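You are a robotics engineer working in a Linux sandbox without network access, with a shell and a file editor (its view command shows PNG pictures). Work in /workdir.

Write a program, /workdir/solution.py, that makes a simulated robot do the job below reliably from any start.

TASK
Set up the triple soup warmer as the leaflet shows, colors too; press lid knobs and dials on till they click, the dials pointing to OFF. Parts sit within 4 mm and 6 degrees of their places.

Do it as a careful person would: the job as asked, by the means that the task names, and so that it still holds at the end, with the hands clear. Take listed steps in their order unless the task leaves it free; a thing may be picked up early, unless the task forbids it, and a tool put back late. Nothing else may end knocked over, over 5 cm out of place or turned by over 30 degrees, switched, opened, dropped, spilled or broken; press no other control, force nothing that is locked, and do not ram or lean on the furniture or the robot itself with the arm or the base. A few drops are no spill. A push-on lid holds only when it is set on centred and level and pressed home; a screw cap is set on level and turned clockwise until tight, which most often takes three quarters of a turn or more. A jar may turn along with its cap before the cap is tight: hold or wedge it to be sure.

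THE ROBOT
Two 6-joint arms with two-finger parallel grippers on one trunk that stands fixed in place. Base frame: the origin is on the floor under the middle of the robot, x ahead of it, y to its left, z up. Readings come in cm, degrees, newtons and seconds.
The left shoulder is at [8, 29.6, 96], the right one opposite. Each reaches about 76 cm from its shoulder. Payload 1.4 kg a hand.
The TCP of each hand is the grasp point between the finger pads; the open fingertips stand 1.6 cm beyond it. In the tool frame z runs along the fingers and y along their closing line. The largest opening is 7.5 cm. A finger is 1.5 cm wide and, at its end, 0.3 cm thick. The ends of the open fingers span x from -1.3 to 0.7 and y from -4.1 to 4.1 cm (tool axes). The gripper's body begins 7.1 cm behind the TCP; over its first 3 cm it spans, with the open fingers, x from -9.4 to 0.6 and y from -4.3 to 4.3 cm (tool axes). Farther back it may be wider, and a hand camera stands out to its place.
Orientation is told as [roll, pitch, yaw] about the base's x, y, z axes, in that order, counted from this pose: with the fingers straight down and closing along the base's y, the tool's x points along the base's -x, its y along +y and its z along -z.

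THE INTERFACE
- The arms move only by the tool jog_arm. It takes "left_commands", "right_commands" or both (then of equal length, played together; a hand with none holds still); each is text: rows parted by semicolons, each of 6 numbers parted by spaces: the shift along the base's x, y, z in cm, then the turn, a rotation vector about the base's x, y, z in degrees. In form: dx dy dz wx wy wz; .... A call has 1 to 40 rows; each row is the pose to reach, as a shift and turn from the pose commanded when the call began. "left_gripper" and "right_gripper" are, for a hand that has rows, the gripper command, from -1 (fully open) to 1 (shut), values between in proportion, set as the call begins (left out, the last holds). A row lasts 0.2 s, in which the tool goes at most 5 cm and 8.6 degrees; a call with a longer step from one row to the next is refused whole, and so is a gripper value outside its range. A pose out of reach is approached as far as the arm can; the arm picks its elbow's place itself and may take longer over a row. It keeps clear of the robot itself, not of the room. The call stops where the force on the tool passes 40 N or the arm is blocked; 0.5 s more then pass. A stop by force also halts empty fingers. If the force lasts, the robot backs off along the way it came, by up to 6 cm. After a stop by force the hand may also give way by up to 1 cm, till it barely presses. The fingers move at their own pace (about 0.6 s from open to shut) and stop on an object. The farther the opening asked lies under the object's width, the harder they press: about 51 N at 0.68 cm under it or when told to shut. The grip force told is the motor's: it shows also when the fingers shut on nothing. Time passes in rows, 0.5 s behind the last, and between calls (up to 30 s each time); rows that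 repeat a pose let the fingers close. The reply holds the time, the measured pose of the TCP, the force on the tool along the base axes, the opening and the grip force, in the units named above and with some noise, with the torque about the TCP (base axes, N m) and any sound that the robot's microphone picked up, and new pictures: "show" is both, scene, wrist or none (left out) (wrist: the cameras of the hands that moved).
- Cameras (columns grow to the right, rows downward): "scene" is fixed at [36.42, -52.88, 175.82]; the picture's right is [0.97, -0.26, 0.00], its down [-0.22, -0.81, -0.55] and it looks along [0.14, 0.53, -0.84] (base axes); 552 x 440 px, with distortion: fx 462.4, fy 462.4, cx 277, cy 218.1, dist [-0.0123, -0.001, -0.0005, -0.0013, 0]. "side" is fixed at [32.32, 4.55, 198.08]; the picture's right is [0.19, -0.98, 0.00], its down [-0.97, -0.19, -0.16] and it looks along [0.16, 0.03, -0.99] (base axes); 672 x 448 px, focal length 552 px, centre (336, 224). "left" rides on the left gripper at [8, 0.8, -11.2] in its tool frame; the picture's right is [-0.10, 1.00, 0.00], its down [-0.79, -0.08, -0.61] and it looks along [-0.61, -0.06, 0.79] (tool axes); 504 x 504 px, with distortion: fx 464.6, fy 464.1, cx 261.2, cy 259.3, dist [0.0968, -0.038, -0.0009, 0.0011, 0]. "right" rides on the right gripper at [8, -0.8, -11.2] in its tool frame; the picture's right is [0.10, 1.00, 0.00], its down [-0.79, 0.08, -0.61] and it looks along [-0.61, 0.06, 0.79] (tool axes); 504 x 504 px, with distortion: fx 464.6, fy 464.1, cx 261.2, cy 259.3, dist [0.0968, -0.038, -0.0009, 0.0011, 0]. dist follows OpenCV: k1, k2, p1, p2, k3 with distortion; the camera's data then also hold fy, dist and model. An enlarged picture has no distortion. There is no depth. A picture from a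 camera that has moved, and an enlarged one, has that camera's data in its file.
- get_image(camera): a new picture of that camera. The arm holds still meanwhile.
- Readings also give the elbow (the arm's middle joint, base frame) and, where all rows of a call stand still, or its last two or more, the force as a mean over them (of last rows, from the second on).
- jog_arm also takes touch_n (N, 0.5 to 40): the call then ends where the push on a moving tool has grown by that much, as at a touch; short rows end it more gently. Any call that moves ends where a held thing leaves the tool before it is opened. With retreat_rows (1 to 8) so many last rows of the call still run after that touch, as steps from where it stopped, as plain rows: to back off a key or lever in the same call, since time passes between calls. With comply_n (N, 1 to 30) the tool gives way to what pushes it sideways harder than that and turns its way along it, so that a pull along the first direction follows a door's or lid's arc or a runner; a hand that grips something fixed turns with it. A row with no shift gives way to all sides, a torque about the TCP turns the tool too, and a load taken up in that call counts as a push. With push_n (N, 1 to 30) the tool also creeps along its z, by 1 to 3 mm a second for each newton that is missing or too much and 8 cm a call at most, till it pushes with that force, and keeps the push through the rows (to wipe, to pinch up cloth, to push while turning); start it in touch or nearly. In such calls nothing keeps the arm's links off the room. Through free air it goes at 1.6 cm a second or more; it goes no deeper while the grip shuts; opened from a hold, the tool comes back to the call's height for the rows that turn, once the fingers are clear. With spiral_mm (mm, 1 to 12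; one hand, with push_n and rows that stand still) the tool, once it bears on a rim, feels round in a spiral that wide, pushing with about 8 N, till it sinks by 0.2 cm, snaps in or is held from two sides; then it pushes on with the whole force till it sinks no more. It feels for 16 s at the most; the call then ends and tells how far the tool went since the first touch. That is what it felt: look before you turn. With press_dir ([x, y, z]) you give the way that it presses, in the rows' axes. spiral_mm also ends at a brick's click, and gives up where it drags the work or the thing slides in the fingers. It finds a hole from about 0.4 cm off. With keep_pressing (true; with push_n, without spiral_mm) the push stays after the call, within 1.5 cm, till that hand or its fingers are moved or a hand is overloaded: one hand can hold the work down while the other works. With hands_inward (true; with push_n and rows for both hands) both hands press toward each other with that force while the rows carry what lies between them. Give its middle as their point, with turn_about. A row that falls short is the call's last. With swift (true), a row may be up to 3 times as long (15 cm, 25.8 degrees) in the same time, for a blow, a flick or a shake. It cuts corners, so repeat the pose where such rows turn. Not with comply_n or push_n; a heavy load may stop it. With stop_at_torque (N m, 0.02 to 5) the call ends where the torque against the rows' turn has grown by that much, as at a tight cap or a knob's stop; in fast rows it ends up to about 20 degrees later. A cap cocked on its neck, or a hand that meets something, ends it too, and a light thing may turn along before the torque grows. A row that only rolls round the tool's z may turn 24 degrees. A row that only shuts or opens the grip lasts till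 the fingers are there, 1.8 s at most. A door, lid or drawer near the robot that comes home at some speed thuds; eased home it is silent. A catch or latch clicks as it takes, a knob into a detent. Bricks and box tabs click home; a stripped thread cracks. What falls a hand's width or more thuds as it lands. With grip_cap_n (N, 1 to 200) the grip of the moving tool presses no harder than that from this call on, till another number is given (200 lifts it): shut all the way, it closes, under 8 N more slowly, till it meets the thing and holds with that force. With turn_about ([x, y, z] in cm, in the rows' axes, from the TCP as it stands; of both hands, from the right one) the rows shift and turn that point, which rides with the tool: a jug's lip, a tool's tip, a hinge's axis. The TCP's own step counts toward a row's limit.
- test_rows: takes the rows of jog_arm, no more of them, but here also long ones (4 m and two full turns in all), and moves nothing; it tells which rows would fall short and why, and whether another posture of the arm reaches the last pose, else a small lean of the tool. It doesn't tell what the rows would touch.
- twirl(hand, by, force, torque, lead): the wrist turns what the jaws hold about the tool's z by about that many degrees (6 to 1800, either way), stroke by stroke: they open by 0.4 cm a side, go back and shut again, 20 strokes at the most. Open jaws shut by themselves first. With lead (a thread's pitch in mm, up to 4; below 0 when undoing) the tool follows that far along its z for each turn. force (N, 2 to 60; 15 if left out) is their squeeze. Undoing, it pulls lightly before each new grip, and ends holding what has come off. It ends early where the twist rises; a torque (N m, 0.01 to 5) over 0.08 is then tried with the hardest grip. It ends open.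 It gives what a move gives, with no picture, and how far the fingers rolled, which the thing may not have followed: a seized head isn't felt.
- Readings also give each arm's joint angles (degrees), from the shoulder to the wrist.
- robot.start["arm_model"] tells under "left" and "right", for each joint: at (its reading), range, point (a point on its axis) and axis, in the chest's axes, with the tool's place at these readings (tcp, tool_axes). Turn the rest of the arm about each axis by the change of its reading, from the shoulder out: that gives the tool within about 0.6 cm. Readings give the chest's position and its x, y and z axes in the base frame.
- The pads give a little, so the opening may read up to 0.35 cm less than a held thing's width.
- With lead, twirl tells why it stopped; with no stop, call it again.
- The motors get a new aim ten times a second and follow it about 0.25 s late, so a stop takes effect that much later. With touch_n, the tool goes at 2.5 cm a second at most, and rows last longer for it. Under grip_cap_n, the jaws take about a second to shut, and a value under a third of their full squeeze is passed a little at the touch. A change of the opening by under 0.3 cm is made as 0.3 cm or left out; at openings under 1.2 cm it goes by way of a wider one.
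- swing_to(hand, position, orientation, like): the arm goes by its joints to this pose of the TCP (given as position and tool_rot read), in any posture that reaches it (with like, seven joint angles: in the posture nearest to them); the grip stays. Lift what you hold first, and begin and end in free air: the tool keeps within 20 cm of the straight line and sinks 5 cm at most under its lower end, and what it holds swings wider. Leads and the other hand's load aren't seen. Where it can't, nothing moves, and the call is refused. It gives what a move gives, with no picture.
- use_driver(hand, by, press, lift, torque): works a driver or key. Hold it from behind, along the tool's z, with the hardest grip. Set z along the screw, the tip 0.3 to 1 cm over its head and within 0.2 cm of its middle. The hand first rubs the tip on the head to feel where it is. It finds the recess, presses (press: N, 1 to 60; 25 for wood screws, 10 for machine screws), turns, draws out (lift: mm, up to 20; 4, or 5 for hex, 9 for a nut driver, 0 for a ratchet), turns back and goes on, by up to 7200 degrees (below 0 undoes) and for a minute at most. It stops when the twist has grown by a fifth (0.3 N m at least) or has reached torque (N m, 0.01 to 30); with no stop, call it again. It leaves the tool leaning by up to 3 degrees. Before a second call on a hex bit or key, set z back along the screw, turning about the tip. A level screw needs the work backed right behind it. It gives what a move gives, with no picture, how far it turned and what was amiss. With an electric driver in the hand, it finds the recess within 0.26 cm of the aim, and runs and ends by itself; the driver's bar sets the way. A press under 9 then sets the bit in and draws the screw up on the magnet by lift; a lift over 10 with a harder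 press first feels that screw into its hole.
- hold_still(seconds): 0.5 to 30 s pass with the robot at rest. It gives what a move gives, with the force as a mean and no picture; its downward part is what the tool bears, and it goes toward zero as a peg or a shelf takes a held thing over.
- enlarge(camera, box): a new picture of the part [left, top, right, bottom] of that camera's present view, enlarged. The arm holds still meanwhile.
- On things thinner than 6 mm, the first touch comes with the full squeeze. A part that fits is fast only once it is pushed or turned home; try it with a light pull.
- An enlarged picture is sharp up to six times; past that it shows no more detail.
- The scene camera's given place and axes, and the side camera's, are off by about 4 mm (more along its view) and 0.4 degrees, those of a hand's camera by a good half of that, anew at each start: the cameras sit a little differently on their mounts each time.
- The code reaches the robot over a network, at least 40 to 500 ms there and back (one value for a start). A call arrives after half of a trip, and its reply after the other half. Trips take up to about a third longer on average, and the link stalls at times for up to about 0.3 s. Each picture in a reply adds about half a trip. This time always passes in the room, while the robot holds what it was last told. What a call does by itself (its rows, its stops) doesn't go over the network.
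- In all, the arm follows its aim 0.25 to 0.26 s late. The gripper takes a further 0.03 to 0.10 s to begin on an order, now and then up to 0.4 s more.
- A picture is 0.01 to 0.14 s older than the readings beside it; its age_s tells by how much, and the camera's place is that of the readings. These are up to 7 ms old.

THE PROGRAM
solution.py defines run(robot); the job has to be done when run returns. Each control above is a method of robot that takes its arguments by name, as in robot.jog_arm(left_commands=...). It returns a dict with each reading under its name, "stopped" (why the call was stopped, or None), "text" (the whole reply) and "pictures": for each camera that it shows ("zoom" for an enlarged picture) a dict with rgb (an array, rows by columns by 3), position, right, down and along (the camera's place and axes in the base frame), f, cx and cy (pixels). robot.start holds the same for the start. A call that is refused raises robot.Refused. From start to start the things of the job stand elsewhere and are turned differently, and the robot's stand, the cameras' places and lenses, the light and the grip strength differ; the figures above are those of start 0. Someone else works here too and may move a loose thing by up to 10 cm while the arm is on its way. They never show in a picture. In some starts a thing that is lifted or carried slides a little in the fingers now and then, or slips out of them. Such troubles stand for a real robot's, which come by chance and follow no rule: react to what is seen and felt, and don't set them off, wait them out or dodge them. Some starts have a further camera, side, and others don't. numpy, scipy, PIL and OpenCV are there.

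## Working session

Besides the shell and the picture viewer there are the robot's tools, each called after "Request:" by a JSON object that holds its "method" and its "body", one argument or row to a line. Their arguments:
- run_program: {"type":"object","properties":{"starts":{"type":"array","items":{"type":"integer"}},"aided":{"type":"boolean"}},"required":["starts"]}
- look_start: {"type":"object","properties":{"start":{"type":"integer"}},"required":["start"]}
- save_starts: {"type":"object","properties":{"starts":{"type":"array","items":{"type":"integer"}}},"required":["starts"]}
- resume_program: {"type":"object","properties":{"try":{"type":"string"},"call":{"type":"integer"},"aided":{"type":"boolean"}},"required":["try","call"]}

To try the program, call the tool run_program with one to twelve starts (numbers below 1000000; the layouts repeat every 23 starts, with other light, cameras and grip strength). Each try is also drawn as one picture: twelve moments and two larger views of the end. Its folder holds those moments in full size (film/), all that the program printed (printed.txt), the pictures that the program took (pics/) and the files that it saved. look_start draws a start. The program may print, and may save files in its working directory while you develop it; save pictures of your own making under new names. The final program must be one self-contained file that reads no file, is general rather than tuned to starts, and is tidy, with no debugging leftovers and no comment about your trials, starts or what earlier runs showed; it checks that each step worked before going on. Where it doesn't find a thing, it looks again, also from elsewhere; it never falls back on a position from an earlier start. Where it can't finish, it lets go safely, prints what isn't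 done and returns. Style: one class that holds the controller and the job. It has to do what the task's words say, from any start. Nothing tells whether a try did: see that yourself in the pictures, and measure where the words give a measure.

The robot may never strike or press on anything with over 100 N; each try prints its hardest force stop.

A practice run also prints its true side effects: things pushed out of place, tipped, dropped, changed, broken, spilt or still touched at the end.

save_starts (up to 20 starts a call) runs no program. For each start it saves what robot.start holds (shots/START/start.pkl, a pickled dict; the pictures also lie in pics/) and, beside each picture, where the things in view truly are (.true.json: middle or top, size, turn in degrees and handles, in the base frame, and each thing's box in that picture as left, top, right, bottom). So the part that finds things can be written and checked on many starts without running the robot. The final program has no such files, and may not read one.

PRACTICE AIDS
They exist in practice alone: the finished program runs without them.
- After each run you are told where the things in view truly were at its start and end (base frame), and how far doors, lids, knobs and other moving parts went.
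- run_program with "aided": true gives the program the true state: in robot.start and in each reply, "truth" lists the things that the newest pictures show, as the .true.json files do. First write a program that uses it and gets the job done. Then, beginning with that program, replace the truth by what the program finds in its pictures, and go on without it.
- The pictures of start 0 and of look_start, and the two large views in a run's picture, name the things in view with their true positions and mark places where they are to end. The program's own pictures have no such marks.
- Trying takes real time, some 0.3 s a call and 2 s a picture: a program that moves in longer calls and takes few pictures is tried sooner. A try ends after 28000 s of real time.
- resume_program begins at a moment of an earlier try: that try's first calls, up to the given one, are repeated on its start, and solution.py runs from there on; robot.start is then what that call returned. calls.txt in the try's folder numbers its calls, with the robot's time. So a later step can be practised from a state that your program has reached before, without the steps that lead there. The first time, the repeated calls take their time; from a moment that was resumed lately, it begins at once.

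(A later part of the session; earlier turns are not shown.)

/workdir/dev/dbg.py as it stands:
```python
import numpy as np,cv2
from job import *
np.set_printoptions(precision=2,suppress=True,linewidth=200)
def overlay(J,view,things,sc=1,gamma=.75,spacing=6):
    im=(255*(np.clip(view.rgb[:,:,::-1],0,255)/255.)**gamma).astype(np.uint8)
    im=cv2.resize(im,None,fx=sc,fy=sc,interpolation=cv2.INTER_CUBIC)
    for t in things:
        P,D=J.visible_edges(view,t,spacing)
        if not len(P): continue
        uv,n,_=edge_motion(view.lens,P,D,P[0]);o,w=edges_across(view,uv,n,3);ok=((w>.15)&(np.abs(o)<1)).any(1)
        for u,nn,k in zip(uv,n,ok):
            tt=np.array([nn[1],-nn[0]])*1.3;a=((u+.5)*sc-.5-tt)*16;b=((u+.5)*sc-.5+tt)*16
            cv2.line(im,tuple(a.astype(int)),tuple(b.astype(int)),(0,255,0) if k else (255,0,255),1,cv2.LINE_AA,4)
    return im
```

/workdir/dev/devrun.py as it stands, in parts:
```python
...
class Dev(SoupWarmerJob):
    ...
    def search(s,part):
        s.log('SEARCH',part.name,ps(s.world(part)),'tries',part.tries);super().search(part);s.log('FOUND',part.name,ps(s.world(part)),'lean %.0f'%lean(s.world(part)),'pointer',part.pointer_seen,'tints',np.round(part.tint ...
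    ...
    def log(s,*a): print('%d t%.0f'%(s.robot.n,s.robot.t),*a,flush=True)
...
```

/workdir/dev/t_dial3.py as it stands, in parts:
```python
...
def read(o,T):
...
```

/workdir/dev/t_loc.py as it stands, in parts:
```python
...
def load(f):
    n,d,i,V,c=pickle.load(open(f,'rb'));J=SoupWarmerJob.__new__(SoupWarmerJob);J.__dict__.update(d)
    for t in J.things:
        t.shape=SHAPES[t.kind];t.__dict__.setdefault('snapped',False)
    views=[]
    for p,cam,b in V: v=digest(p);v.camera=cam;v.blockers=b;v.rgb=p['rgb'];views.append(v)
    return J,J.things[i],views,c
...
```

```bash
cd /workdir; cat > dev/t_tint.py <<'E'
import sys,pickle,glob,re
sys.path.insert(0,'/workdir/dev')
import devrun
from dbg import *
np.set_printoptions(precision=2,suppress=True,linewidth=200)
for d in sorted(sum([glob.glob('/workdir/runs/%s*'%p) for p in sys.argv[1:]],[])):
    L=open(d+'/log.txt').read();out=[]
    for kind in('marker','crock'):
        m=re.search(r'(\d+) t\d+ CHECKPOINT '+kind,L)
        if not m: continue
        n,D=pickle.load(open(d+'/ck_%s.pkl'%m.group(1),'rb'))[:2]
        P=[t for t in D['things'] if t.kind==kind]
        out.append(kind[:2]+' '+' | '.join('%2d %5.2f %5.2f %5.2f'%(len(t.tints),*np.percentile(t.tints,(10,50,90))) if t.tints else 'none' for t in P))
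    print(d[-8:],'  '.join(out))
E
python3 dev/t_tint.py 030 031 033
```

```text
start100 ma  5  0.25  0.38  0.51 |  5 -0.13 -0.08 -0.05 |  4  0.04  0.07  0.07  cr 14  0.04  0.05  0.06 |  2  0.44  0.45  0.46 |  7 -0.10 -0.05  0.01
start101 ma  4  0.31  0.38  0.48 |  6 -0.09 -0.07 -0.06 |  1  0.08  0.08  0.08  cr 15  0.05  0.05  0.09 |  6  0.14  0.25  0.46 |  4 -0.11 -0.04  0.00
start102 ma  4  0.28  0.36  0.46 |  5 -0.09 -0.07 -0.06 |  5  0.03  0.06  0.06  cr 13  0.04  0.05  0.11 |  5  0.16  0.18  0.46 |  6 -0.13 -0.03  0.00
start103 ma  4  0.17  0.38  0.48 |  6 -0.11 -0.08 -0.07 |  3  0.01  0.03  0.06  cr 13  0.03  0.04  0.06 |  5  0.15  0.17  0.22 |  5 -0.03 -0.01 -0.00
start104 ma  5  0.29  0.40  0.55 |  5 -0.11 -0.06 -0.03 |  4  0.03  0.04  0.10  cr 10  0.02  0.03  0.07 |  5  0.21  0.29  0.49 |  7 -0.09 -0.08 -0.02
start105 ma  5  0.31  0.46  0.47 |  6 -0.13 -0.08 -0.05 |  8  0.06  0.07  0.09  cr 10  0.04  0.06  0.07 |  2  0.28  0.30  0.31 |  8 -0.02 -0.01  0.02
start106 ma  4  0.26  0.27  0.35 |  6 -0.12 -0.05 -0.04 |  2  0.05  0.06  0.06  cr 10  0.04  0.05  0.07 |  5  0.26  0.28  0.49 |  6 -0.12 -0.07 -0.01
start107 ma  4  0.25  0.36  0.47 |  8 -0.12 -0.08 -0.05 |  1  0.06  0.06  0.06  cr 16  0.01  0.05  0.06 |  2  0.23  0.23  0.23 |  7 -0.05 -0.02  0.02
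_start96 ma  4  0.23  0.28  0.36 |  8 -0.15 -0.09 -0.08 |  2  0.04  0.04  0.04  cr 11  0.03  0.03  0.04 |  3  0.23  0.41  0.45 |  8 -0.11 -0.03 -0.01
_start97 ma  5  0.29  0.34  0.46 |  7 -0.08 -0.04 -0.03 |  1  0.04  0.04  0.04  cr 11  0.02  0.05  0.07 |  2  0.32  0.34  0.36 |  5 -0.06 -0.03 -0.01
_start98 ma  5  0.24  0.28  0.53 |  6 -0.13 -0.04 -0.01 |  7  0.03  0.05  0.10  cr  8  0.04  0.06  0.06 |  2  0.51  0.52  0.53 |  6 -0.14 -0.07  0.01
_start99 ma  3  0.25  0.35  0.45 |  6 -0.13 -0.06 -0.06 |  4  0.04  0.04  0.04  cr  8  0.03  0.04  0.04 |  2  0.42  0.45  0.49 |  7 -0.12 -0.06 -0.02
start101 ma  3  0.31  0.33  0.40 |  6 -0.09 -0.07 -0.06 |  1  0.08  0.08  0.08  cr 14  0.05  0.06  0.09 |  7  0.13  0.25  0.45 |  4 -0.11 -0.05  0.00
start108 ma  5  0.26  0.40  0.47 |  5 -0.12 -0.05 -0.05 |  1  0.05  0.05  0.05  cr 11  0.02  0.03  0.04 |  6  0.27  0.29  0.32 |  5 -0.05 -0.04 -0.01
start109 ma  4  0.23  0.31  0.44 |  6 -0.16 -0.04 -0.03 |  4  0.04  0.06  0.07  cr 11  0.04  0.05  0.07 |  5  0.15  0.18  0.49 |  6 -0.11 -0.05 -0.03
start110 ma  6  0.29  0.35  0.41 |  7 -0.07 -0.05  0.01 |  5  0.04  0.06  0.06  cr  8  0.04  0.05  0.06 |  2  0.45  0.47  0.50 |  6 -0.11 -0.06 -0.00
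start111 ma  5  0.21  0.26  0.38 |  7 -0.12 -0.09 -0.08 |  3  0.02  0.06  0.08  cr 10  0.02  0.04  0.05 |  5  0.14  0.16  0.37 |  6 -0.08 -0.05  0.01
start112 ma  4  0.28  0.30  0.32 |  7 -0.09 -0.04 -0.01 |  3  0.06  0.06  0.07  cr  9  0.02  0.06  0.11 |  5  0.18  0.23  0.29 |  6 -0.02 -0.01  0.01
start113 ma  4  0.25  0.27  0.38 |  6 -0.15 -0.09 -0.06 |  4  0.02  0.04  0.06  cr 10  0.03  0.04  0.05 |  5  0.30  0.31  0.48 |  5 -0.13 -0.06 -0.05
start114 ma  5  0.25  0.28  0.51 |  7 -0.14 -0.08 -0.03 |  4  0.05  0.06  0.06  cr 10  0.04  0.05  0.06 |  2  0.43  0.45  0.48 |  8 -0.11 -0.06  0.00
start115 ma  5  0.33  0.36  0.52 |  5 -0.09 -0.09 -0.06 |  4  0.05  0.05  0.06  cr 16  0.03  0.04  0.08 |  2  0.29  0.29  0.30 |  6 -0.04 -0.03 -0.02
start116 ma  4  0.18  0.28  0.43 |  7 -0.15 -0.07 -0.05 |  4  0.05  0.05  0.06  cr 13  0.04  0.04  0.06 |  2  0.51  0.52  0.53 |  7 -0.13 -0.05 -0.00
start117 ma  6  0.33  0.47  0.49 |  6 -0.14 -0.10 -0.04 |  8  0.06  0.07  0.08  cr 16  0.03  0.06  0.07 |  6  0.22  0.27  0.28 |  6 -0.03 -0.02  0.02
start118 ma  5  0.25  0.41  0.43 |  5 -0.11 -0.09 -0.08 |  2  0.00  0.02  0.03  cr 13  0.02  0.03  0.05 |  8  0.16  0.22  0.44 |  3 -0.13 -0.07 -0.04
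start117 ma  5  0.22  0.47  0.47 |  5 -0.11 -0.09 -0.03 |  2  0.06  0.07  0.07  cr 14  0.02  0.06  0.07 |  2  0.27  0.27  0.28 |  5 -0.03 -0.01  0.02
start119 ma  3  0.28  0.29  0.33 |  5 -0.15 -0.07 -0.07 |  3  0.03  0.03  0.04  cr 11  0.02  0.04  0.04 |  3  0.29  0.43  0.47 |  7 -0.14 -0.04 -0.00
start120 ma  4  0.29  0.30  0.34 | 11 -0.14 -0.05 -0.05 |  3  0.05  0.06  0.08  cr  8  0.03  0.05  0.06 |  4  0.45  0.46  0.50 |  8 -0.14 -0.09 -0.02
start121 ma  4  0.19  0.20  0.42 |  7 -0.13 -0.06 -0.04 |  8  0.03  0.05  0.07  cr 11  0.00  0.05  0.06 |  2  0.26  0.26  0.26 |  8 -0.06 -0.03 -0.01
start122 ma  4  0.14  0.29  0.41 |  7 -0.15 -0.06 -0.06 |  4  0.02  0.03  0.05  cr 11  0.01  0.02  0.04 |  3  0.43  0.45  0.49 | 10 -0.15 -0.07 -0.03
start123 ma  3  0.28  0.45  0.51 |  4 -0.13 -0.07 -0.05 |  4  0.04  0.07  0.07  cr 11  0.02  0.04  0.06 |  2 -0.02 -0.02 -0.01 |  6 -0.10 -0.01  0.00
start124 ma  5  0.28  0.44  0.51 |  5 -0.06 -0.05 -0.04 |  2  0.04  0.05  0.05  cr 13  0.00  0.04  0.05 |  7  0.19  0.29  0.45 |  7 -0.13 -0.05  0.00
start125 ma  4  0.26  0.37  0.46 |  5 -0.12 -0.07 -0.06 |  4  0.02  0.05  0.06  cr 11  0.01  0.04  0.07 |  5  0.18  0.21  0.52 |  7 -0.11 -0.03 -0.00
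start126 ma  4  0.23  0.23  0.33 |  6 -0.11 -0.07 -0.07 |  3  0.04  0.05  0.06  cr 13 -0.01  0.04  0.06 |  8  0.18  0.21  0.43 |  7 -0.19 -0.05 -0.03
start127 ma  4  0.27  0.36  0.48 |  5 -0.14 -0.12 -0.08 |  5  0.01  0.05  0.07  cr 10  0.02  0.03  0.04 |  5  0.13  0.14  0.36 |  6 -0.12 -0.06 -0.01
start128 ma  3  0.23  0.26  0.29 |  6 -0.10 -0.09 -0.08 |  2  0.02  0.04  0.05  cr  9  0.03  0.03  0.04 |  4  0.23  0.35  0.47 |  8 -0.11 -0.04 -0.01
start129 ma  4  0.30  0.32  0.38 |  6 -0.13 -0.05 -0.05 |  2  0.05  0.06  0.07  cr 12  0.05  0.06  0.07 |  2  0.43  0.45  0.48 |  7 -0.09 -0.02  0.00
```

```bash
cd /workdir; ls; wc -l src/*.py; cat dev/ed.py; cat dev/build.py
```

```text
dev
pics
runs
shots
solution.py
src
src_v1
src_v2
src_v3
src_v4
src_v5
src_v6
start0
v
  253 src/a_geometry.py
  185 src/b_kit.py
  262 src/c_helpers.py
  326 src/d_estimate.py
  191 src/e_motion.py
  611 src/f_job.py
 1828 total
def sub(f,a,b):
    f='/workdir/'+f;s=open(f).read(); assert s.count(a)==1,(f,a,s.count(a)); open(f,'w').write(s.replace(a,b))
def cut(f,a,b,new):
    """replace from start marker a up to (not including) marker b (None: end)"""
    f='/workdir/'+f;s=open(f).read(); assert s.count(a)==1,(f,a,s.count(a));i=s.index(a);j=len(s) if b is None else s.index(b,i+1);open(f,'w').write(s[:i]+new+s[j:])
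A,K,H,D,M,F=('src/'+n for n in('a_geometry.py','b_kit.py','c_helpers.py','d_estimate.py','e_motion.py','f_job.py'))
import glob
def build():
    s=''.join(open(f).read() for f in sorted(glob.glob('/workdir/src/*.py')))
    open('/workdir/dev/job.py','w').write(s);return s
if __name__=='__main__': build()
```

```bash
cd /workdir; cat src/f_job.py
```

```text
    # ------------------------------------------------------------ finding things

    def add_thing(self, name, kind, parent, pose):
        thing = self.add_frame(name, parent, pose, np.zeros(6), kind=kind, shape=SHAPES[kind], lost=True,
                               sightings=0, tints=[], colour=None, pointer_seen=False,
                               seat=None, snapped=False, tries=0, failures=[])
        self.things.append(thing)
        return thing

    def fit_board(self, view, group):
        """Fits a board with the parts on it to a picture, coarsely and then finely. Returns whether it is there."""
        for slack, needed in (([0.5] * 3 + [1] * 3, 0.2), (GROUP_SLACK, 0.42)):
            view.blockers = self.blockers(view.camera) + self.solids_of(thing for thing in group if thing.lost)
            fit = self.fit(view, group, slack, needed=needed)
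            if not (fit and fit.good and fit.count > 150):
                return False
            self.accept(fit)
        for thing in group:
            thing.lost = False
        view.blockers = self.blockers(view.camera)
        for thing in group:
            self.note(view, thing, self.accept(self.fit(view, [thing])))
        return True

    def find_board(self, view, group, beside):
        """Searches a picture for a board with its parts: the warmer anywhere, the others around it."""
        board = group[0]
        if beside is None:
            self.reset(board, None, at(60, 12, TABLE), [8, 22, 0.01, 0.02, 0.02, 8])
        else:
            self.reset(board, None, levelled(self.world(self.boards["warmer"])) @ at(*beside),
                       [3, 4, 0.01, 0.02, 0.02, 4] if board.kind == "rack" else [5, 7, 0.01, 0.02, 0.02, 9])
        for part in group[1:]:
            self.reset(part, board, part.home[1], [0.3, 0.3, 0.02, 0.3, 0.3, 90 if part.kind == "dial" else 2])
        if self.fit_board(view, group):
            self.boards[board.name] = board

    def check_board(self, board):
        """Looks whether a board is still where it was; if not, searches for it with the parts on it."""
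        self.loosen(board, GROUP_SLACK)
        results = [self.study(view, [board])[0] for view in self.views_of(self.world(board)[:3, 3] + 3 * UP, 15)]
        if results.count(False) <= results.count(True):
            return
        group = [board] + [thing for thing in self.present() if thing.parent is board]
        last, sigma = board.pose, self.doubt(board, None)
        for view in self.outlooks():
            self.reset(board, None, last, [5, 5, 0.01, 0.02, 0.02, 8])
            if self.fit_board(view, group):
                return
            self.reset(board, None, last, sigma)
        raise RuntimeError(f"I can't find the {board.name} again")

    def outlooks(self):
        """Pictures of the table: from the fixed cameras, then from the hands in several places."""
        for camera in self.fixed:
            yield self.take_view(camera)
        for name, position, angles in OUTLOOKS:
            arm = next(arm for arm in self.arms if arm.name == name)
            self.make_room_for(arm)
            self.travel(arm, rigid(pointing(*angles), position), 7.5)
            yield self.take_view(arm.camera)

    def survey(self):
        """Finds the boards and their parts, and shows each hand the table so that its errors become known."""
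        groups = []
        for name, (kind, beside, parts) in BOARDS.items():
            group = [self.add_thing(name, kind, None, np.eye(4))]
            for part_kind, x, y in parts:
                group.append(self.add_thing(part_kind, part_kind, group[0], at(x, y, TRAY)))
                group[-1].home = group[0], group[-1].pose
            groups.append((group, beside))
        self.park(*self.arms)
        for view in self.outlooks():
            self.study(view)
            for group, beside in groups:
                close = group[0].kind != "rack" or view.camera.parent is not None
                if group[0].lost and close and (beside is None or "warmer" in self.boards):
                    self.find_board(view, group, beside)
            if len(self.boards) == len(BOARDS) and all(self.doubt(arm.bend, None)[3:].max() < 1 for arm in self.arms):
                break
        missing = [name for name in BOARDS if name not in self.boards]
        if missing:
            raise RuntimeError("I didn't find the " + " and the ".join(missing))
        self.park(*self.arms)
        for board in self.boards.values():
            for camera in self.fixed:
                self.study(self.take_view(camera, self.world(board)[:3, 3] + 3 * UP, 19))

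    def views_of(self, point, size):
        """Enlarged pictures of a place from the fixed cameras and the parked hands."""
        self.park(*self.arms)
        for camera in self.fixed + [arm.camera for arm in self.arms]:
            if framed(camera.lens, carry(inverse(self.world(camera)), [point]), 25)[0]:
                yield self.take_view(camera, point, size)

    def view_from_above(self, point):
        """A picture of a place from whichever hand gets a clear look down on it, if one does."""
        for tilt in (5, 15, 25, 35, 45):
            for arm in sorted(self.arms, key=lambda arm: -arm.side * point[1]):
                axes = pointing(np.degrees(np.arctan2(point[1] - 30 * arm.side, point[0] - 6)), tilt)
                pose = rigid(axes, point - axes @ (-7, 0, 24))
                clear = gaps(self.obstacles(), pose[None], np.vstack([arm.cloud, self.finger_cloud(7.5)])).min()
                if joint_room(self.joints(arm, pose)) > 5 and clear >= 3 and self.attempt(self.travel, arm, pose, 7.5):
                    yield self.take_view(arm.camera)
                    return

    def inspect(self, point, size):
        """Pictures of a place from all sides, in which only what is neither known nor screened off counts."""
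        views = {}
        for view in chain(self.views_of(point, size), self.view_from_above(point)):
            self.study(view)
            known = np.vstack([self.visible_edges(view, thing, 1)[0] for thing in self.present()])
            screens = placed([LEAFLET_SPACE], self.world(self.boards["warmer"]))
            for arm in self.arms:
                screens += placed([HAND_SCREEN], self.world(arm.hand)) if arm.camera is not view.camera else []
            views[view.camera.name] = without_edges(view, project(view.lens, known), screens)
        return list(views.values())

    def ground(self, points):
        """The height of what lies at each (x, y), down into wells and crocks."""
        levels = []
        for thing in self.present():
            levels.append(heights(self.solids_of([thing]), points, TABLE))
            for floor, radius in HOLLOWS.get(thing.kind, ()):
                floor = carry(self.world(thing), floor)
                levels[-1][np.linalg.norm(points - floor[:2], axis=1) < radius] = floor[2]
        return np.max(levels, axis=0)

    def likely_poses(self, part, views, centre, radius, tips):
        """The poses, tipped by these angles and resting near a point, at which a part fits the edges best."""
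        half, margin = int(radius / CELL), 20
        grid = centre[:2] + CELL * (np.indices([2 * (half + margin)] * 2).transpose(1, 2, 0) - half - margin)
        ground, inner = self.ground(grid.reshape(-1, 2)).reshape(grid.shape[:2]), slice(margin, -margin)
        grid, found = grid[inner, inner].reshape(-1, 2), []
        tops = np.c_[grid, heights(self.solids_of(self.present()), grid, TABLE) + 2.5]
        in_sight = [~hidden(view.blockers, tops, self.world(view.camera)[:3, 3]) for view in views]
        for stance in stances(part.kind, tips, 14):
            cloud = carry(stance, part.shape.cloud)
            cells = np.rint(0.93 * cloud[:, :2] / CELL).astype(int) + margin
            rests = np.max([ground[i:i + 2 * half, j:j + 2 * half] - z for (i, j), z in zip(cells, cloud[:, 2])], 0)
            spots, scores = np.c_[grid, rests.ravel()], np.zeros(len(grid))
            self.reset(part, None, at(*centre) @ stance, np.zeros(6))
            for view, seen in zip(views, in_sight):
                alone = Record(camera=view.camera, lens=view.lens, blockers=self.solids_of([part]))
                points, tangents = self.visible_edges(alone, part, 2)
                if len(points) > 20:
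                    few = self.random.permutation(len(points))[:48]
                    shifts = np.tile(np.eye(4), (len(spots), 1, 1))
                    shifts[:, :3, 3] = (spots - centre) @ self.world(view.camera)[:3, :3]
                    scores += seen * edge_score(view, shifts, points[few], tangents[few], 4)
            for _ in range(3):
                best = scores.argmax()
                found.append((scores[best], at(*spots[best]) @ stance))
                scores[np.linalg.norm(spots - spots[best], axis=1) < 2] = -np.inf
        return [pose for _, pose in sorted(found, key=lambda entry: -entry[0])[:4 if tips == (0,) else 10]]

    def weigh(self, part, views, pose, slack):
        """Fits a lost part to several pictures at once, from a pose. Returns how strongly they speak for it."""
        root = np.kron(np.eye(2), pose[:3, :3].T) @ np.diag(slack)
        self.reset(part, None, pose, root @ root.T)
        views = [Record(**{**vars(view), "blockers": view.blockers + self.solids_of([part])}) for view in views]
        for view in views:
            self.accept(self.fit(view, [part], needed=0.25))
        fits = [self.accept(self.fit(view, [part], needed=0.25)) for view in views]
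        return sum(np.sqrt(fit.count / 100) * max(fit.quality - 0.25, -0.2) for fit in fits if fit), views, fits

    def locate(self, part, views, centre, radius, needed):
        """Tries a lost part's poses around a point and keeps the best. Returns the spots that it may be at."""
        places = [part.home] + [self.place_in(seat)[:2] for seat in self.open_seats(part.kind)]
        poses = [pose for parent, place in places
                 if np.linalg.norm((pose := self.world(parent) @ place)[:2, 3] - centre[:2]) < radius]
        start, trials, spots = self.snapshot(), [], []
        for tips, resting in (((0,), True), (HANDLING[part.kind].falls, True), (range(12, 175, 13), False)):
            if not resting and max(trial.evidence for trial in trials) > AMPLE_EVIDENCE:
                break
            for pose in poses + self.likely_poses(part, views, centre, radius, tips):
                for slack, favour in [(SEARCH_SLACK, 1.0)] + [(RESTING_SLACK, 1.15)] * resting:
                    self.restore(start)
                    evidence, seen, fits = self.weigh(part, views, pose, slack)
                    trials.append(Record(evidence=favour * evidence, state=self.snapshot(), views=seen, fits=fits,
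                                         middle=carry(part.pose, part.shape.cloud.mean(0))))
            poses = []
        trials.sort(key=lambda trial: -trial.evidence)
        for trial in trials:
            if trial.evidence > needed and all(np.linalg.norm(trial.middle - spot) > 3 for spot in spots):
                spots.append(trial.middle)
        self.restore(trials[0].state if spots else start)
        part.tints, part.pointer_seen = [], False
        for view, fit in zip(trials[0].views, trials[0].fits) if spots else ():
            self.note(view, part, fit)
        return spots

    def search(self, part):
        """Finds a part that isn't where it should be: near there first, then all over the table."""
        if part.parent and part.parent.kind in ("tray", "rack"):
            self.attempt(self.check_board, part.parent)
        last = self.world(part)
        near = np.r_[last[:2, 3], TABLE + 1]
        others = [np.array([x, y, TABLE + 1]) for x in (48, 68) for y in (-30, -6, 18, 42, 66)]
        needed = FAIR_EVIDENCE if part.tries < MOST_TRIES // 2 else FAIR_EVIDENCE / 2
        for centre in [near] + sorted(others, key=lambda point: np.linalg.norm(point - near)):
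            for spot in self.locate(part, self.inspect(centre, 17), centre, 14, FAINT_EVIDENCE)[:2]:
                if self.locate(part, self.inspect(spot, 11), spot, 3, needed):
                    part.lost = False
                    return
        self.reset(part, None, last, np.ones(6))
        raise RuntimeError(f"I can't find the {part.name}")

    # ------------------------------------------------------------ choosing grasps

    def grasp_costs(self, arm, part, pose, tipped, lift):
        """The cost of each grasp with the part at this pose, from joint limits and clearance."""
        rule, grasps = HANDLING[part.kind], grasps_for(part.kind, tipped)[0]
        key = arm.name, id(part), pose.tobytes(), tipped, lift
        if key not in self.known_costs:
            hands = (pose @ grasps).reshape(-1, 4, 4)
            q = self.joints(arm, hands)
            room = np.minimum(joint_room(q), joint_room(self.joints(arm, at(z=lift) @ hands)))
            costs, usable = np.full(len(hands), np.inf), (room > 2) & (tipped | (np.abs(q[:, 5]) < 85))
            hands, q, room, solids = hands[usable], q[usable], room[usable], self.obstacles(part)
            fingers = gaps(solids, hands, self.finger_cloud(rule.opening), 1.2)
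            body = gaps(solids, hands, arm.cloud, 2.2)
            cost = (np.maximum(0, 14 - room) ** 2 / 80 + (np.maximum(0, 70 - q[:, 2]) / 20) ** 2
                    + (q[:, 5] / 55) ** 2 + ((q[:, 4] - 90) / 35) ** 2
                    + 2 * ((1.2 - fingers) ** 2).sum(0) + 1.5 * ((2.2 - body) ** 2).sum(0))
            costs[usable] = np.where((fingers.min(0) > 0.1) & (body.min(0) > 0.35), cost, np.inf)
            self.known_costs[key] = costs.reshape(grasps.shape[:-2])
        return self.known_costs[key]

    def plan(self, part, source, target):
        """The cheapest way for one hand to take a part from one place to another; places are (parent, pose, depth).

        Grasps like those that went wrong on this part cost more.
        """
        rule, best = HANDLING[part.kind], Record(cost=np.inf)
        start, end = (steadied(self.world(parent) @ pose) for parent, pose, _ in (source, target))
        tipped = max(lean(start), lean(end)) > 1
        grasps, awkwardness = grasps_for(part.kind, tipped)
        turns = (0, 180) if rule.symmetry == 180 else (0,)
        free = not rule.symmetry or tipped and not rule.flat
        for arm in self.arms:
            taking = self.grasp_costs(arm, part, start, tipped, source[2] + 1) + awkwardness
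            for way in (move.way for move in part.failures if move.arm is arm):
                taking += 2.5 * (grasps[..., :3, 2] @ start[:3, :3].T @ way > 0.985)
            for drop, spin in [(d, s) for d in (rule.drops if target[2] else (0.05,)) for s in turns]:
                if taking.min() + drop >= best.cost:
                    break
                above = at(z=drop) @ end @ at(yaw=spin)
                putting = self.grasp_costs(arm, part, above, tipped, target[2] + 1.5 - drop) + 1.5 * drop
< truncated lines 251-320 >
...   for spot in lying]) + to_go).min(1)
        moves = [(best.cost, best)] + [((move := self.plan(part, source, spot)).cost + rest, move)
                                       for spot, rest in zip(lying, to_go) if np.isfinite(rest)]
        return min(moves, key=lambda entry: entry[0])[1]

    # ------------------------------------------------------------ picking and placing

    def way_out(self, part, hand):
        """The way that open fingers come off a part: out of the mouth from a rim, else up as far as the pads allow."""
        return steadied(self.world(part))[:3, 2] if part.kind == "crock" else unit(UP - hand[2, 1] * hand[:3, 1])

    def withdraw(self, arm, part):
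        """Takes the open fingers off a part."""
        hand, distance = self.world(arm.hand), min(part.shape.cloud[:, 2].max() - HANDLING[part.kind].tips, 2.5) + 1.5
        if lean(self.world(part)) > 8:
            self.move_straight(arm, at(*distance * self.way_out(part, hand)) @ hand)
        else:
            self.rise(arm, distance)

    def pick(self, part, move):
        """Looks at the part from just above, grips and lifts it."""
        arm, rule, expected = move.arm, HANDLING[part.kind], self.world(part)

        def hand(distance):
            pose = steadied(self.world(part)) @ move.grasp
            pose = at(*distance * self.way_out(part, pose)) @ pose
            return self.within_reach(arm, pose, pose[:3, 3])

        def check(far):
            results = self.look(arm, [part], far, lambda: True)
            part.lost = not any(results) and (far or results != [None])
            shift = between(expected, self.world(part))
            if part.lost or np.linalg.norm(shift[:3]) > 1.5 or abs(shift[5]) > 12 and rule.symmetry:
                raise RuntimeError(f"the {part.name} isn't where it was")

        over = min(part.shape.cloud[:, 2].max() - rule.tips, 2.5) + 1.2
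        self.make_room_for(arm)
        self.travel(arm, hand(over), rule.opening)
        check(2)
        self.steer(arm, hand(over), PAD, 0.35, 2)
        self.move_straight(arm, hand(0.25))
        check(2)
        if self.steer(arm, hand(0), PAD, 1.15 * rule.play) > 0.4:
            raise RuntimeError(f"the fingers didn't come round the {part.name}")
        self.set_grip(arm, 0)
        if not -0.55 < arm.gap - rule.width < 0.35:
            self.set_grip(arm, rule.opening)
            self.loosen(part, self.jump_of(part))
            raise RuntimeError(f"the grip on the {part.name} failed")
        self.take_up(arm, part, move.grasp)
        self.rise(arm, move.source[2] + 2)
        self.check_load(arm, arm.hand, 0.2)

    def take_up(self, arm, part, grasp):
        """From now on the part rides in the hand, centred between the pads."""
        self.loosen(part, [0.08, 0.08, 0.03, 0.7, 0.7, 1.5])
        self.hang(part, arm.hand)
        arm.load = part
        across, middle = part.pose[1, :3], carry(grasp, PAD)
        self.loosen(part, 0.15 ** 2 * np.outer(*[np.r_[across, 0, 0, 0]] * 2))
        row = across @ lever(middle)[:3] @ self.drift_from(part, arm.hand)
        self.observe(row[None], [-carry(part.pose, middle)[1]], [0.08])

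    def check_load(self, arm, against, accuracy):
        """Measures the held part, which may have slid a little, against another frame."""
        self.loosen(arm.load, self.jump_of(arm.load) * 0.06 ** 2)
        if not self.measure(arm, arm.load, against, accuracy):
            self.loosen(arm.load, self.jump_of(arm.load))
            if not self.measure(arm, arm.load, against, accuracy):
                raise RuntimeError(f"I can't make out the {arm.load.name} in the hand")

    def place(self, arm, target, drop, press=False):
        """Carries the held part over its place, lines it up, and sets it in or presses it home."""
        part, rule, (parent, pose, depth) = arm.load, HANDLING[arm.load.kind], target

        def hand(height):
            goal = at(z=height) @ steadied(self.world(parent) @ pose)
            return self.within_reach(arm, goal @ inverse(part.pose), goal[:3, 3])

        self.travel(arm, hand(depth + 2.2))
        sightings = parent.sightings
        self.check_load(arm, parent, 0.08)
        if depth and parent.sightings == sightings and set(self.look(None, [parent], 3)) - {None} == {False}:
            raise RuntimeError(f"the {parent.name} isn't where it was")
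        if press and rule.symmetry and not part.pointer_seen:
            raise RuntimeError(f"I can't see where the {part.name} points")
        chances, drop = np.exp(-(MISSES ** 2).sum(1) / (2 * 0.22 ** 2)), 0.3 if press else drop
        for attempt in range(7):
            shift = at(*MISSES[np.argmax(CATCHES @ chances)] * (attempt > 0))
            self.move_straight(arm, shift @ hand(depth + 0.8))
            self.check_load(arm, parent, rule.play * (0.5 if depth else 2))
            self.steer(arm, shift @ hand(depth + 0.45), part.pose[:3, 3], rule.play if depth else 0.25, 5)
            stages = [depth - 0.6, drop] if depth - 0.6 > drop + 0.4 else [drop]
            entered = all(self.lower(arm, shift @ hand(height)) for height in stages)
            if entered and press:
                self.press(arm, shift @ hand(0))
            if part.snapped or entered and not press:
                return
            miss = self.offset(arm, hand(0))[:2]
            chances *= 1 - 0.85 * np.exp(-((MISSES - miss) ** 2).sum(1) / (2 * 0.16 ** 2))
        raise RuntimeError(f"the {part.name} doesn't go in")

    def offset(self, arm, pose):
        """Where the held part's foot is, from where it would be with the hand at this pose."""
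        return self.world(arm.load)[:3, 3] - carry(pose, arm.load.pose[:3, 3])

    def lower(self, arm, pose):
        """Lowers the held part; where it catches, leans on it and then stirs it. Returns whether it got there."""
        self.move_straight(arm, pose, 0.3, free=False)
        spiral = [turn([0, 0, 45 * i]) @ (stir, 0, -4) for i, stir in enumerate(np.linspace(0.8, 2.4, 20))]
        for forces in ([-4 * UP], spiral + [-4 * UP]):
            if self.offset(arm, pose)[2] > 0.33:
                self.push(arm, pose, forces)
        if self.offset(arm, pose)[2] < -0.3:
            self.move_straight(arm, pose, 0.3, free=False)
        offset = self.offset(arm, pose)
        return offset[2] < 0.33 and np.linalg.norm(offset[:2]) < 0.55

    def press(self, arm, pose):
        """Pushes down harder and harder until the held part snaps home."""
        for force in (17, 23, 30):
            if not arm.load.snapped:
                self.push(arm, pose, [-force * UP] * 5 + [-1 * UP])

    def centre(self, arm, seat):
        """Eases the stack that a pressed part sits on back to the middle of its well."""
        warmer, part = self.boards["warmer"], arm.load
        for _ in range(3):
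            self.loosen(arm.hand, SWAY)
            for below in (seat.below.part, seat.below.part.parent):
                self.loosen(below, [0.15, 0.15, 0, 0, 0, 0])
            self.measure(arm, part, warmer, 0.08)
            shift = (carry(self.world(warmer), (0, seat.bay, 0)) - self.world(part)[:3, 3])[:2]
            if np.linalg.norm(shift) < 0.18:
                return
            self.steer(arm, at(*np.clip(shift, -0.4, 0.4)) @ self.world(arm.hand), part.pose[:3, 3], 0.15, 2)

    def let_go(self, arm, target):
        """Opens the fingers on a part that is at its target, withdraws them and looks where it has settled."""
        part, (parent, pose, _) = arm.load, target
        self.set_grip(arm, HANDLING[part.kind].opening)
        settled = pose if lean(pose) > 4 else at(*pose[:3, 3], heading(self.relative(part, parent)))
        arm.load, arm.sag = None, np.zeros(6)
        self.reset(part, parent, settled, [0.25, 0.25, 0.25, 2, 2, 4])
        self.withdraw(arm, part)
        part.lost = not self.measure(arm, part, parent, 0.09)

    def sits_in(self, part, seat):
        """Whether a part is in a seat that is meant for it, well within the tolerance."""
        rule, error = HANDLING[part.kind], inverse(seat.pose) @ self.relative(part, self.place_in(seat)[0])
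        turned = abs(wrap(heading(error), rule.symmetry)) if rule.symmetry else 0
        return (not part.lost and part.colour in (None, seat.colour) and part.snapped == rule.press
                and np.linalg.norm(error[:3, 3]) < 0.38 and lean(error) < 5 and turned < 5)

    def set_down(self, arm):
        """Lowers the held part onto whatever lies below it, and lets go."""
        part = arm.load
        self.attempt(self.move_straight, arm, at(z=-max(0, self.headroom(part))) @ self.world(arm.hand), 0.4, False)
        self.hang(part, None)
        arm.load, part.lost = None, True
        self.set_grip(arm, HANDLING[part.kind].opening)
        self.withdraw(arm, part)

    def put_back(self, arm, place):
        self.rise(arm, 3)
        self.place(arm, place, 0.1)
        self.let_go(arm, place)

    def recover(self, part, move):
        """After a mishap: puts back what the hand still holds, and gets the fingers clear."""
        arm = move.arm
        if arm.load is None:
            self.attempt(self.withdraw, arm, part)
        elif not self.attempt(self.put_back, arm, move.source) and arm.load:
            self.attempt(self.set_down, arm)

    # ------------------------------------------------------------ the job

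    def attempt(self, action, *arguments):
        """Runs a step and returns whether it went through."""
        try:
            action(*arguments)
        except (RuntimeError, self.robot.Refused) as mishap:
            print(mishap)
            return False
        return True

    def name_colours(self, kind):
        """Shares the colours out among the parts of a kind; as glare pales them, their strongest tints count."""
        parts = [part for part in self.things if part.kind == kind and part.tints]
        misfits = [(np.percentile(part.tints, (50, 90, 10)) - TINTS) ** 2 for part in parts]
        for i, j in zip(*linear_sum_assignment(misfits)):
            parts[i].colour, parts[i].name = COLOURS[j], f"{COLOURS[j]} {kind}"

    def open_seats(self, kind):
        return [seat for seat in self.seats if seat.kind == kind and not seat.part and self.place_in(seat)[0]]

    def to_do(self):
        """The loose parts and the open seats of the leaflet's first step that can go on."""
        for kind in LEAFLET:
            parts = [part for part in self.things if part.kind == kind and not part.seat and part.tries < MOST_TRIES]
            if parts and self.open_seats(kind):
                return parts, self.open_seats(kind)
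        return None

    def next_move(self, parts, seats):
        """Shares the seats out among the parts, and plans for a stray one first, else for the easiest."""
        self.known_costs, costs = {}, np.full((len(parts), len(seats)), 1e4)
        for i, part in enumerate(parts):
            for j, seat in enumerate(seats):
                if part.colour in (None, seat.colour):
                    effort = min(self.plan(part, self.place_of(part), self.place_in(seat)).cost, 30)
                    costs[i, j] = effort + 10 * part.tries - 100 * (part.parent is None)
        for i, j in sorted(zip(*linear_sum_assignment(costs)), key=lambda pair: costs[pair]):
            part, seat = parts[i], seats[j]
            move = self.righting_move(part) if lean(self.world(part)) > 4 else self.seating_move(part, seat)
            if np.isfinite(move.cost) and part.colour in (None, seat.colour):
                return part, seat, move
        for part in parts:
            part.lost, part.tries = True, part.tries + 1
        raise RuntimeError(f"no hand can take the {parts[0].name} to its place")

    def carry_out(self, part, seat, move):
        self.pick(part, move)
        self.place(move.arm, move.target, move.drop, move.final and HANDLING[part.kind].press)
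        if part.snapped:
            part.seat, seat.part = seat, part
            if seat.below:
                self.attempt(self.centre, move.arm, seat)
        self.let_go(move.arm, move.target)
        if part.snapped or move.final and self.sits_in(part, seat):
            part.lost, part.seat, seat.part = False, seat, part
        if not part.lost and (part.seat or not move.final and lean(part.pose) < 4):
            self.rest_on(part, move.target[1])

    def retrieve(self, part):
        """Searches for a part, which may turn out to be in its seat, and checks that the others are undisturbed."""
        part.tries += 1 if self.attempt(self.search, part) else MOST_TRIES // 2
        seat = next((seat for seat in self.open_seats(part.kind) if self.sits_in(part, seat)), None)
        if seat:
            self.hang(part, self.place_in(seat)[0])
            part.seat, seat.part = seat, part
        self.review()

    def advance(self, parts, seats):
        """One move toward filling these seats, or the search for a part that has gone astray."""
        for part in parts:
            if part.lost or part.snapped or part.kind in COLOURED and not part.tints:
                part.lost = True
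                return self.retrieve(part)
        if parts[0].kind in COLOURED:
            self.name_colours(parts[0].kind)
        part, seat, move = self.next_move(parts, seats)
        if self.attempt(self.carry_out, part, seat, move):
            part.tries += 1 if move.final else 0.1
            return
        part.tries += 1
        part.failures.append(move)
        self.recover(part, move)
        if not part.lost:
            self.review()

    def review(self):
        """With the hands clear, looks the warmer over and takes parts that have left their seats off the list."""
        warmer = self.boards["warmer"]
        self.check_board(warmer)
        for y in BAYS:
            seats = [seat for seat in self.seats if seat.part and abs(self.relative(seat.part, warmer)[1, 3] - y) < 6.9]
            views = self.views_of(carry(self.world(warmer), (-1, y, 8)), 13) if seats else ()
            results = [self.study(view, [seat.part for seat in seats]) for view in views]
            for seat, seen in zip(seats, zip(*results)):
                part = seat.part
                part.lost = not any(seen) and seen.count(False) > 1
                if not self.sits_in(part, seat):
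                    print(f"the {part.name} is off its place")
                    part.seat, seat.part = None, None

    def run(self):
        if self.attempt(self.survey):
            for _ in range(MOST_MOVES):
                if not self.to_do():
                    self.attempt(self.review)
                    if not self.to_do():
                        break
                self.attempt(self.advance, *self.to_do())
        self.attempt(self.park, *self.arms)
        undone = [f"the {seat.name}" for seat in self.seats if not seat.part]
        print("Not done: " + ", ".join(undone) if undone else "The warmer is set up.")


def run(robot):
    SoupWarmerJob(robot).run()
```

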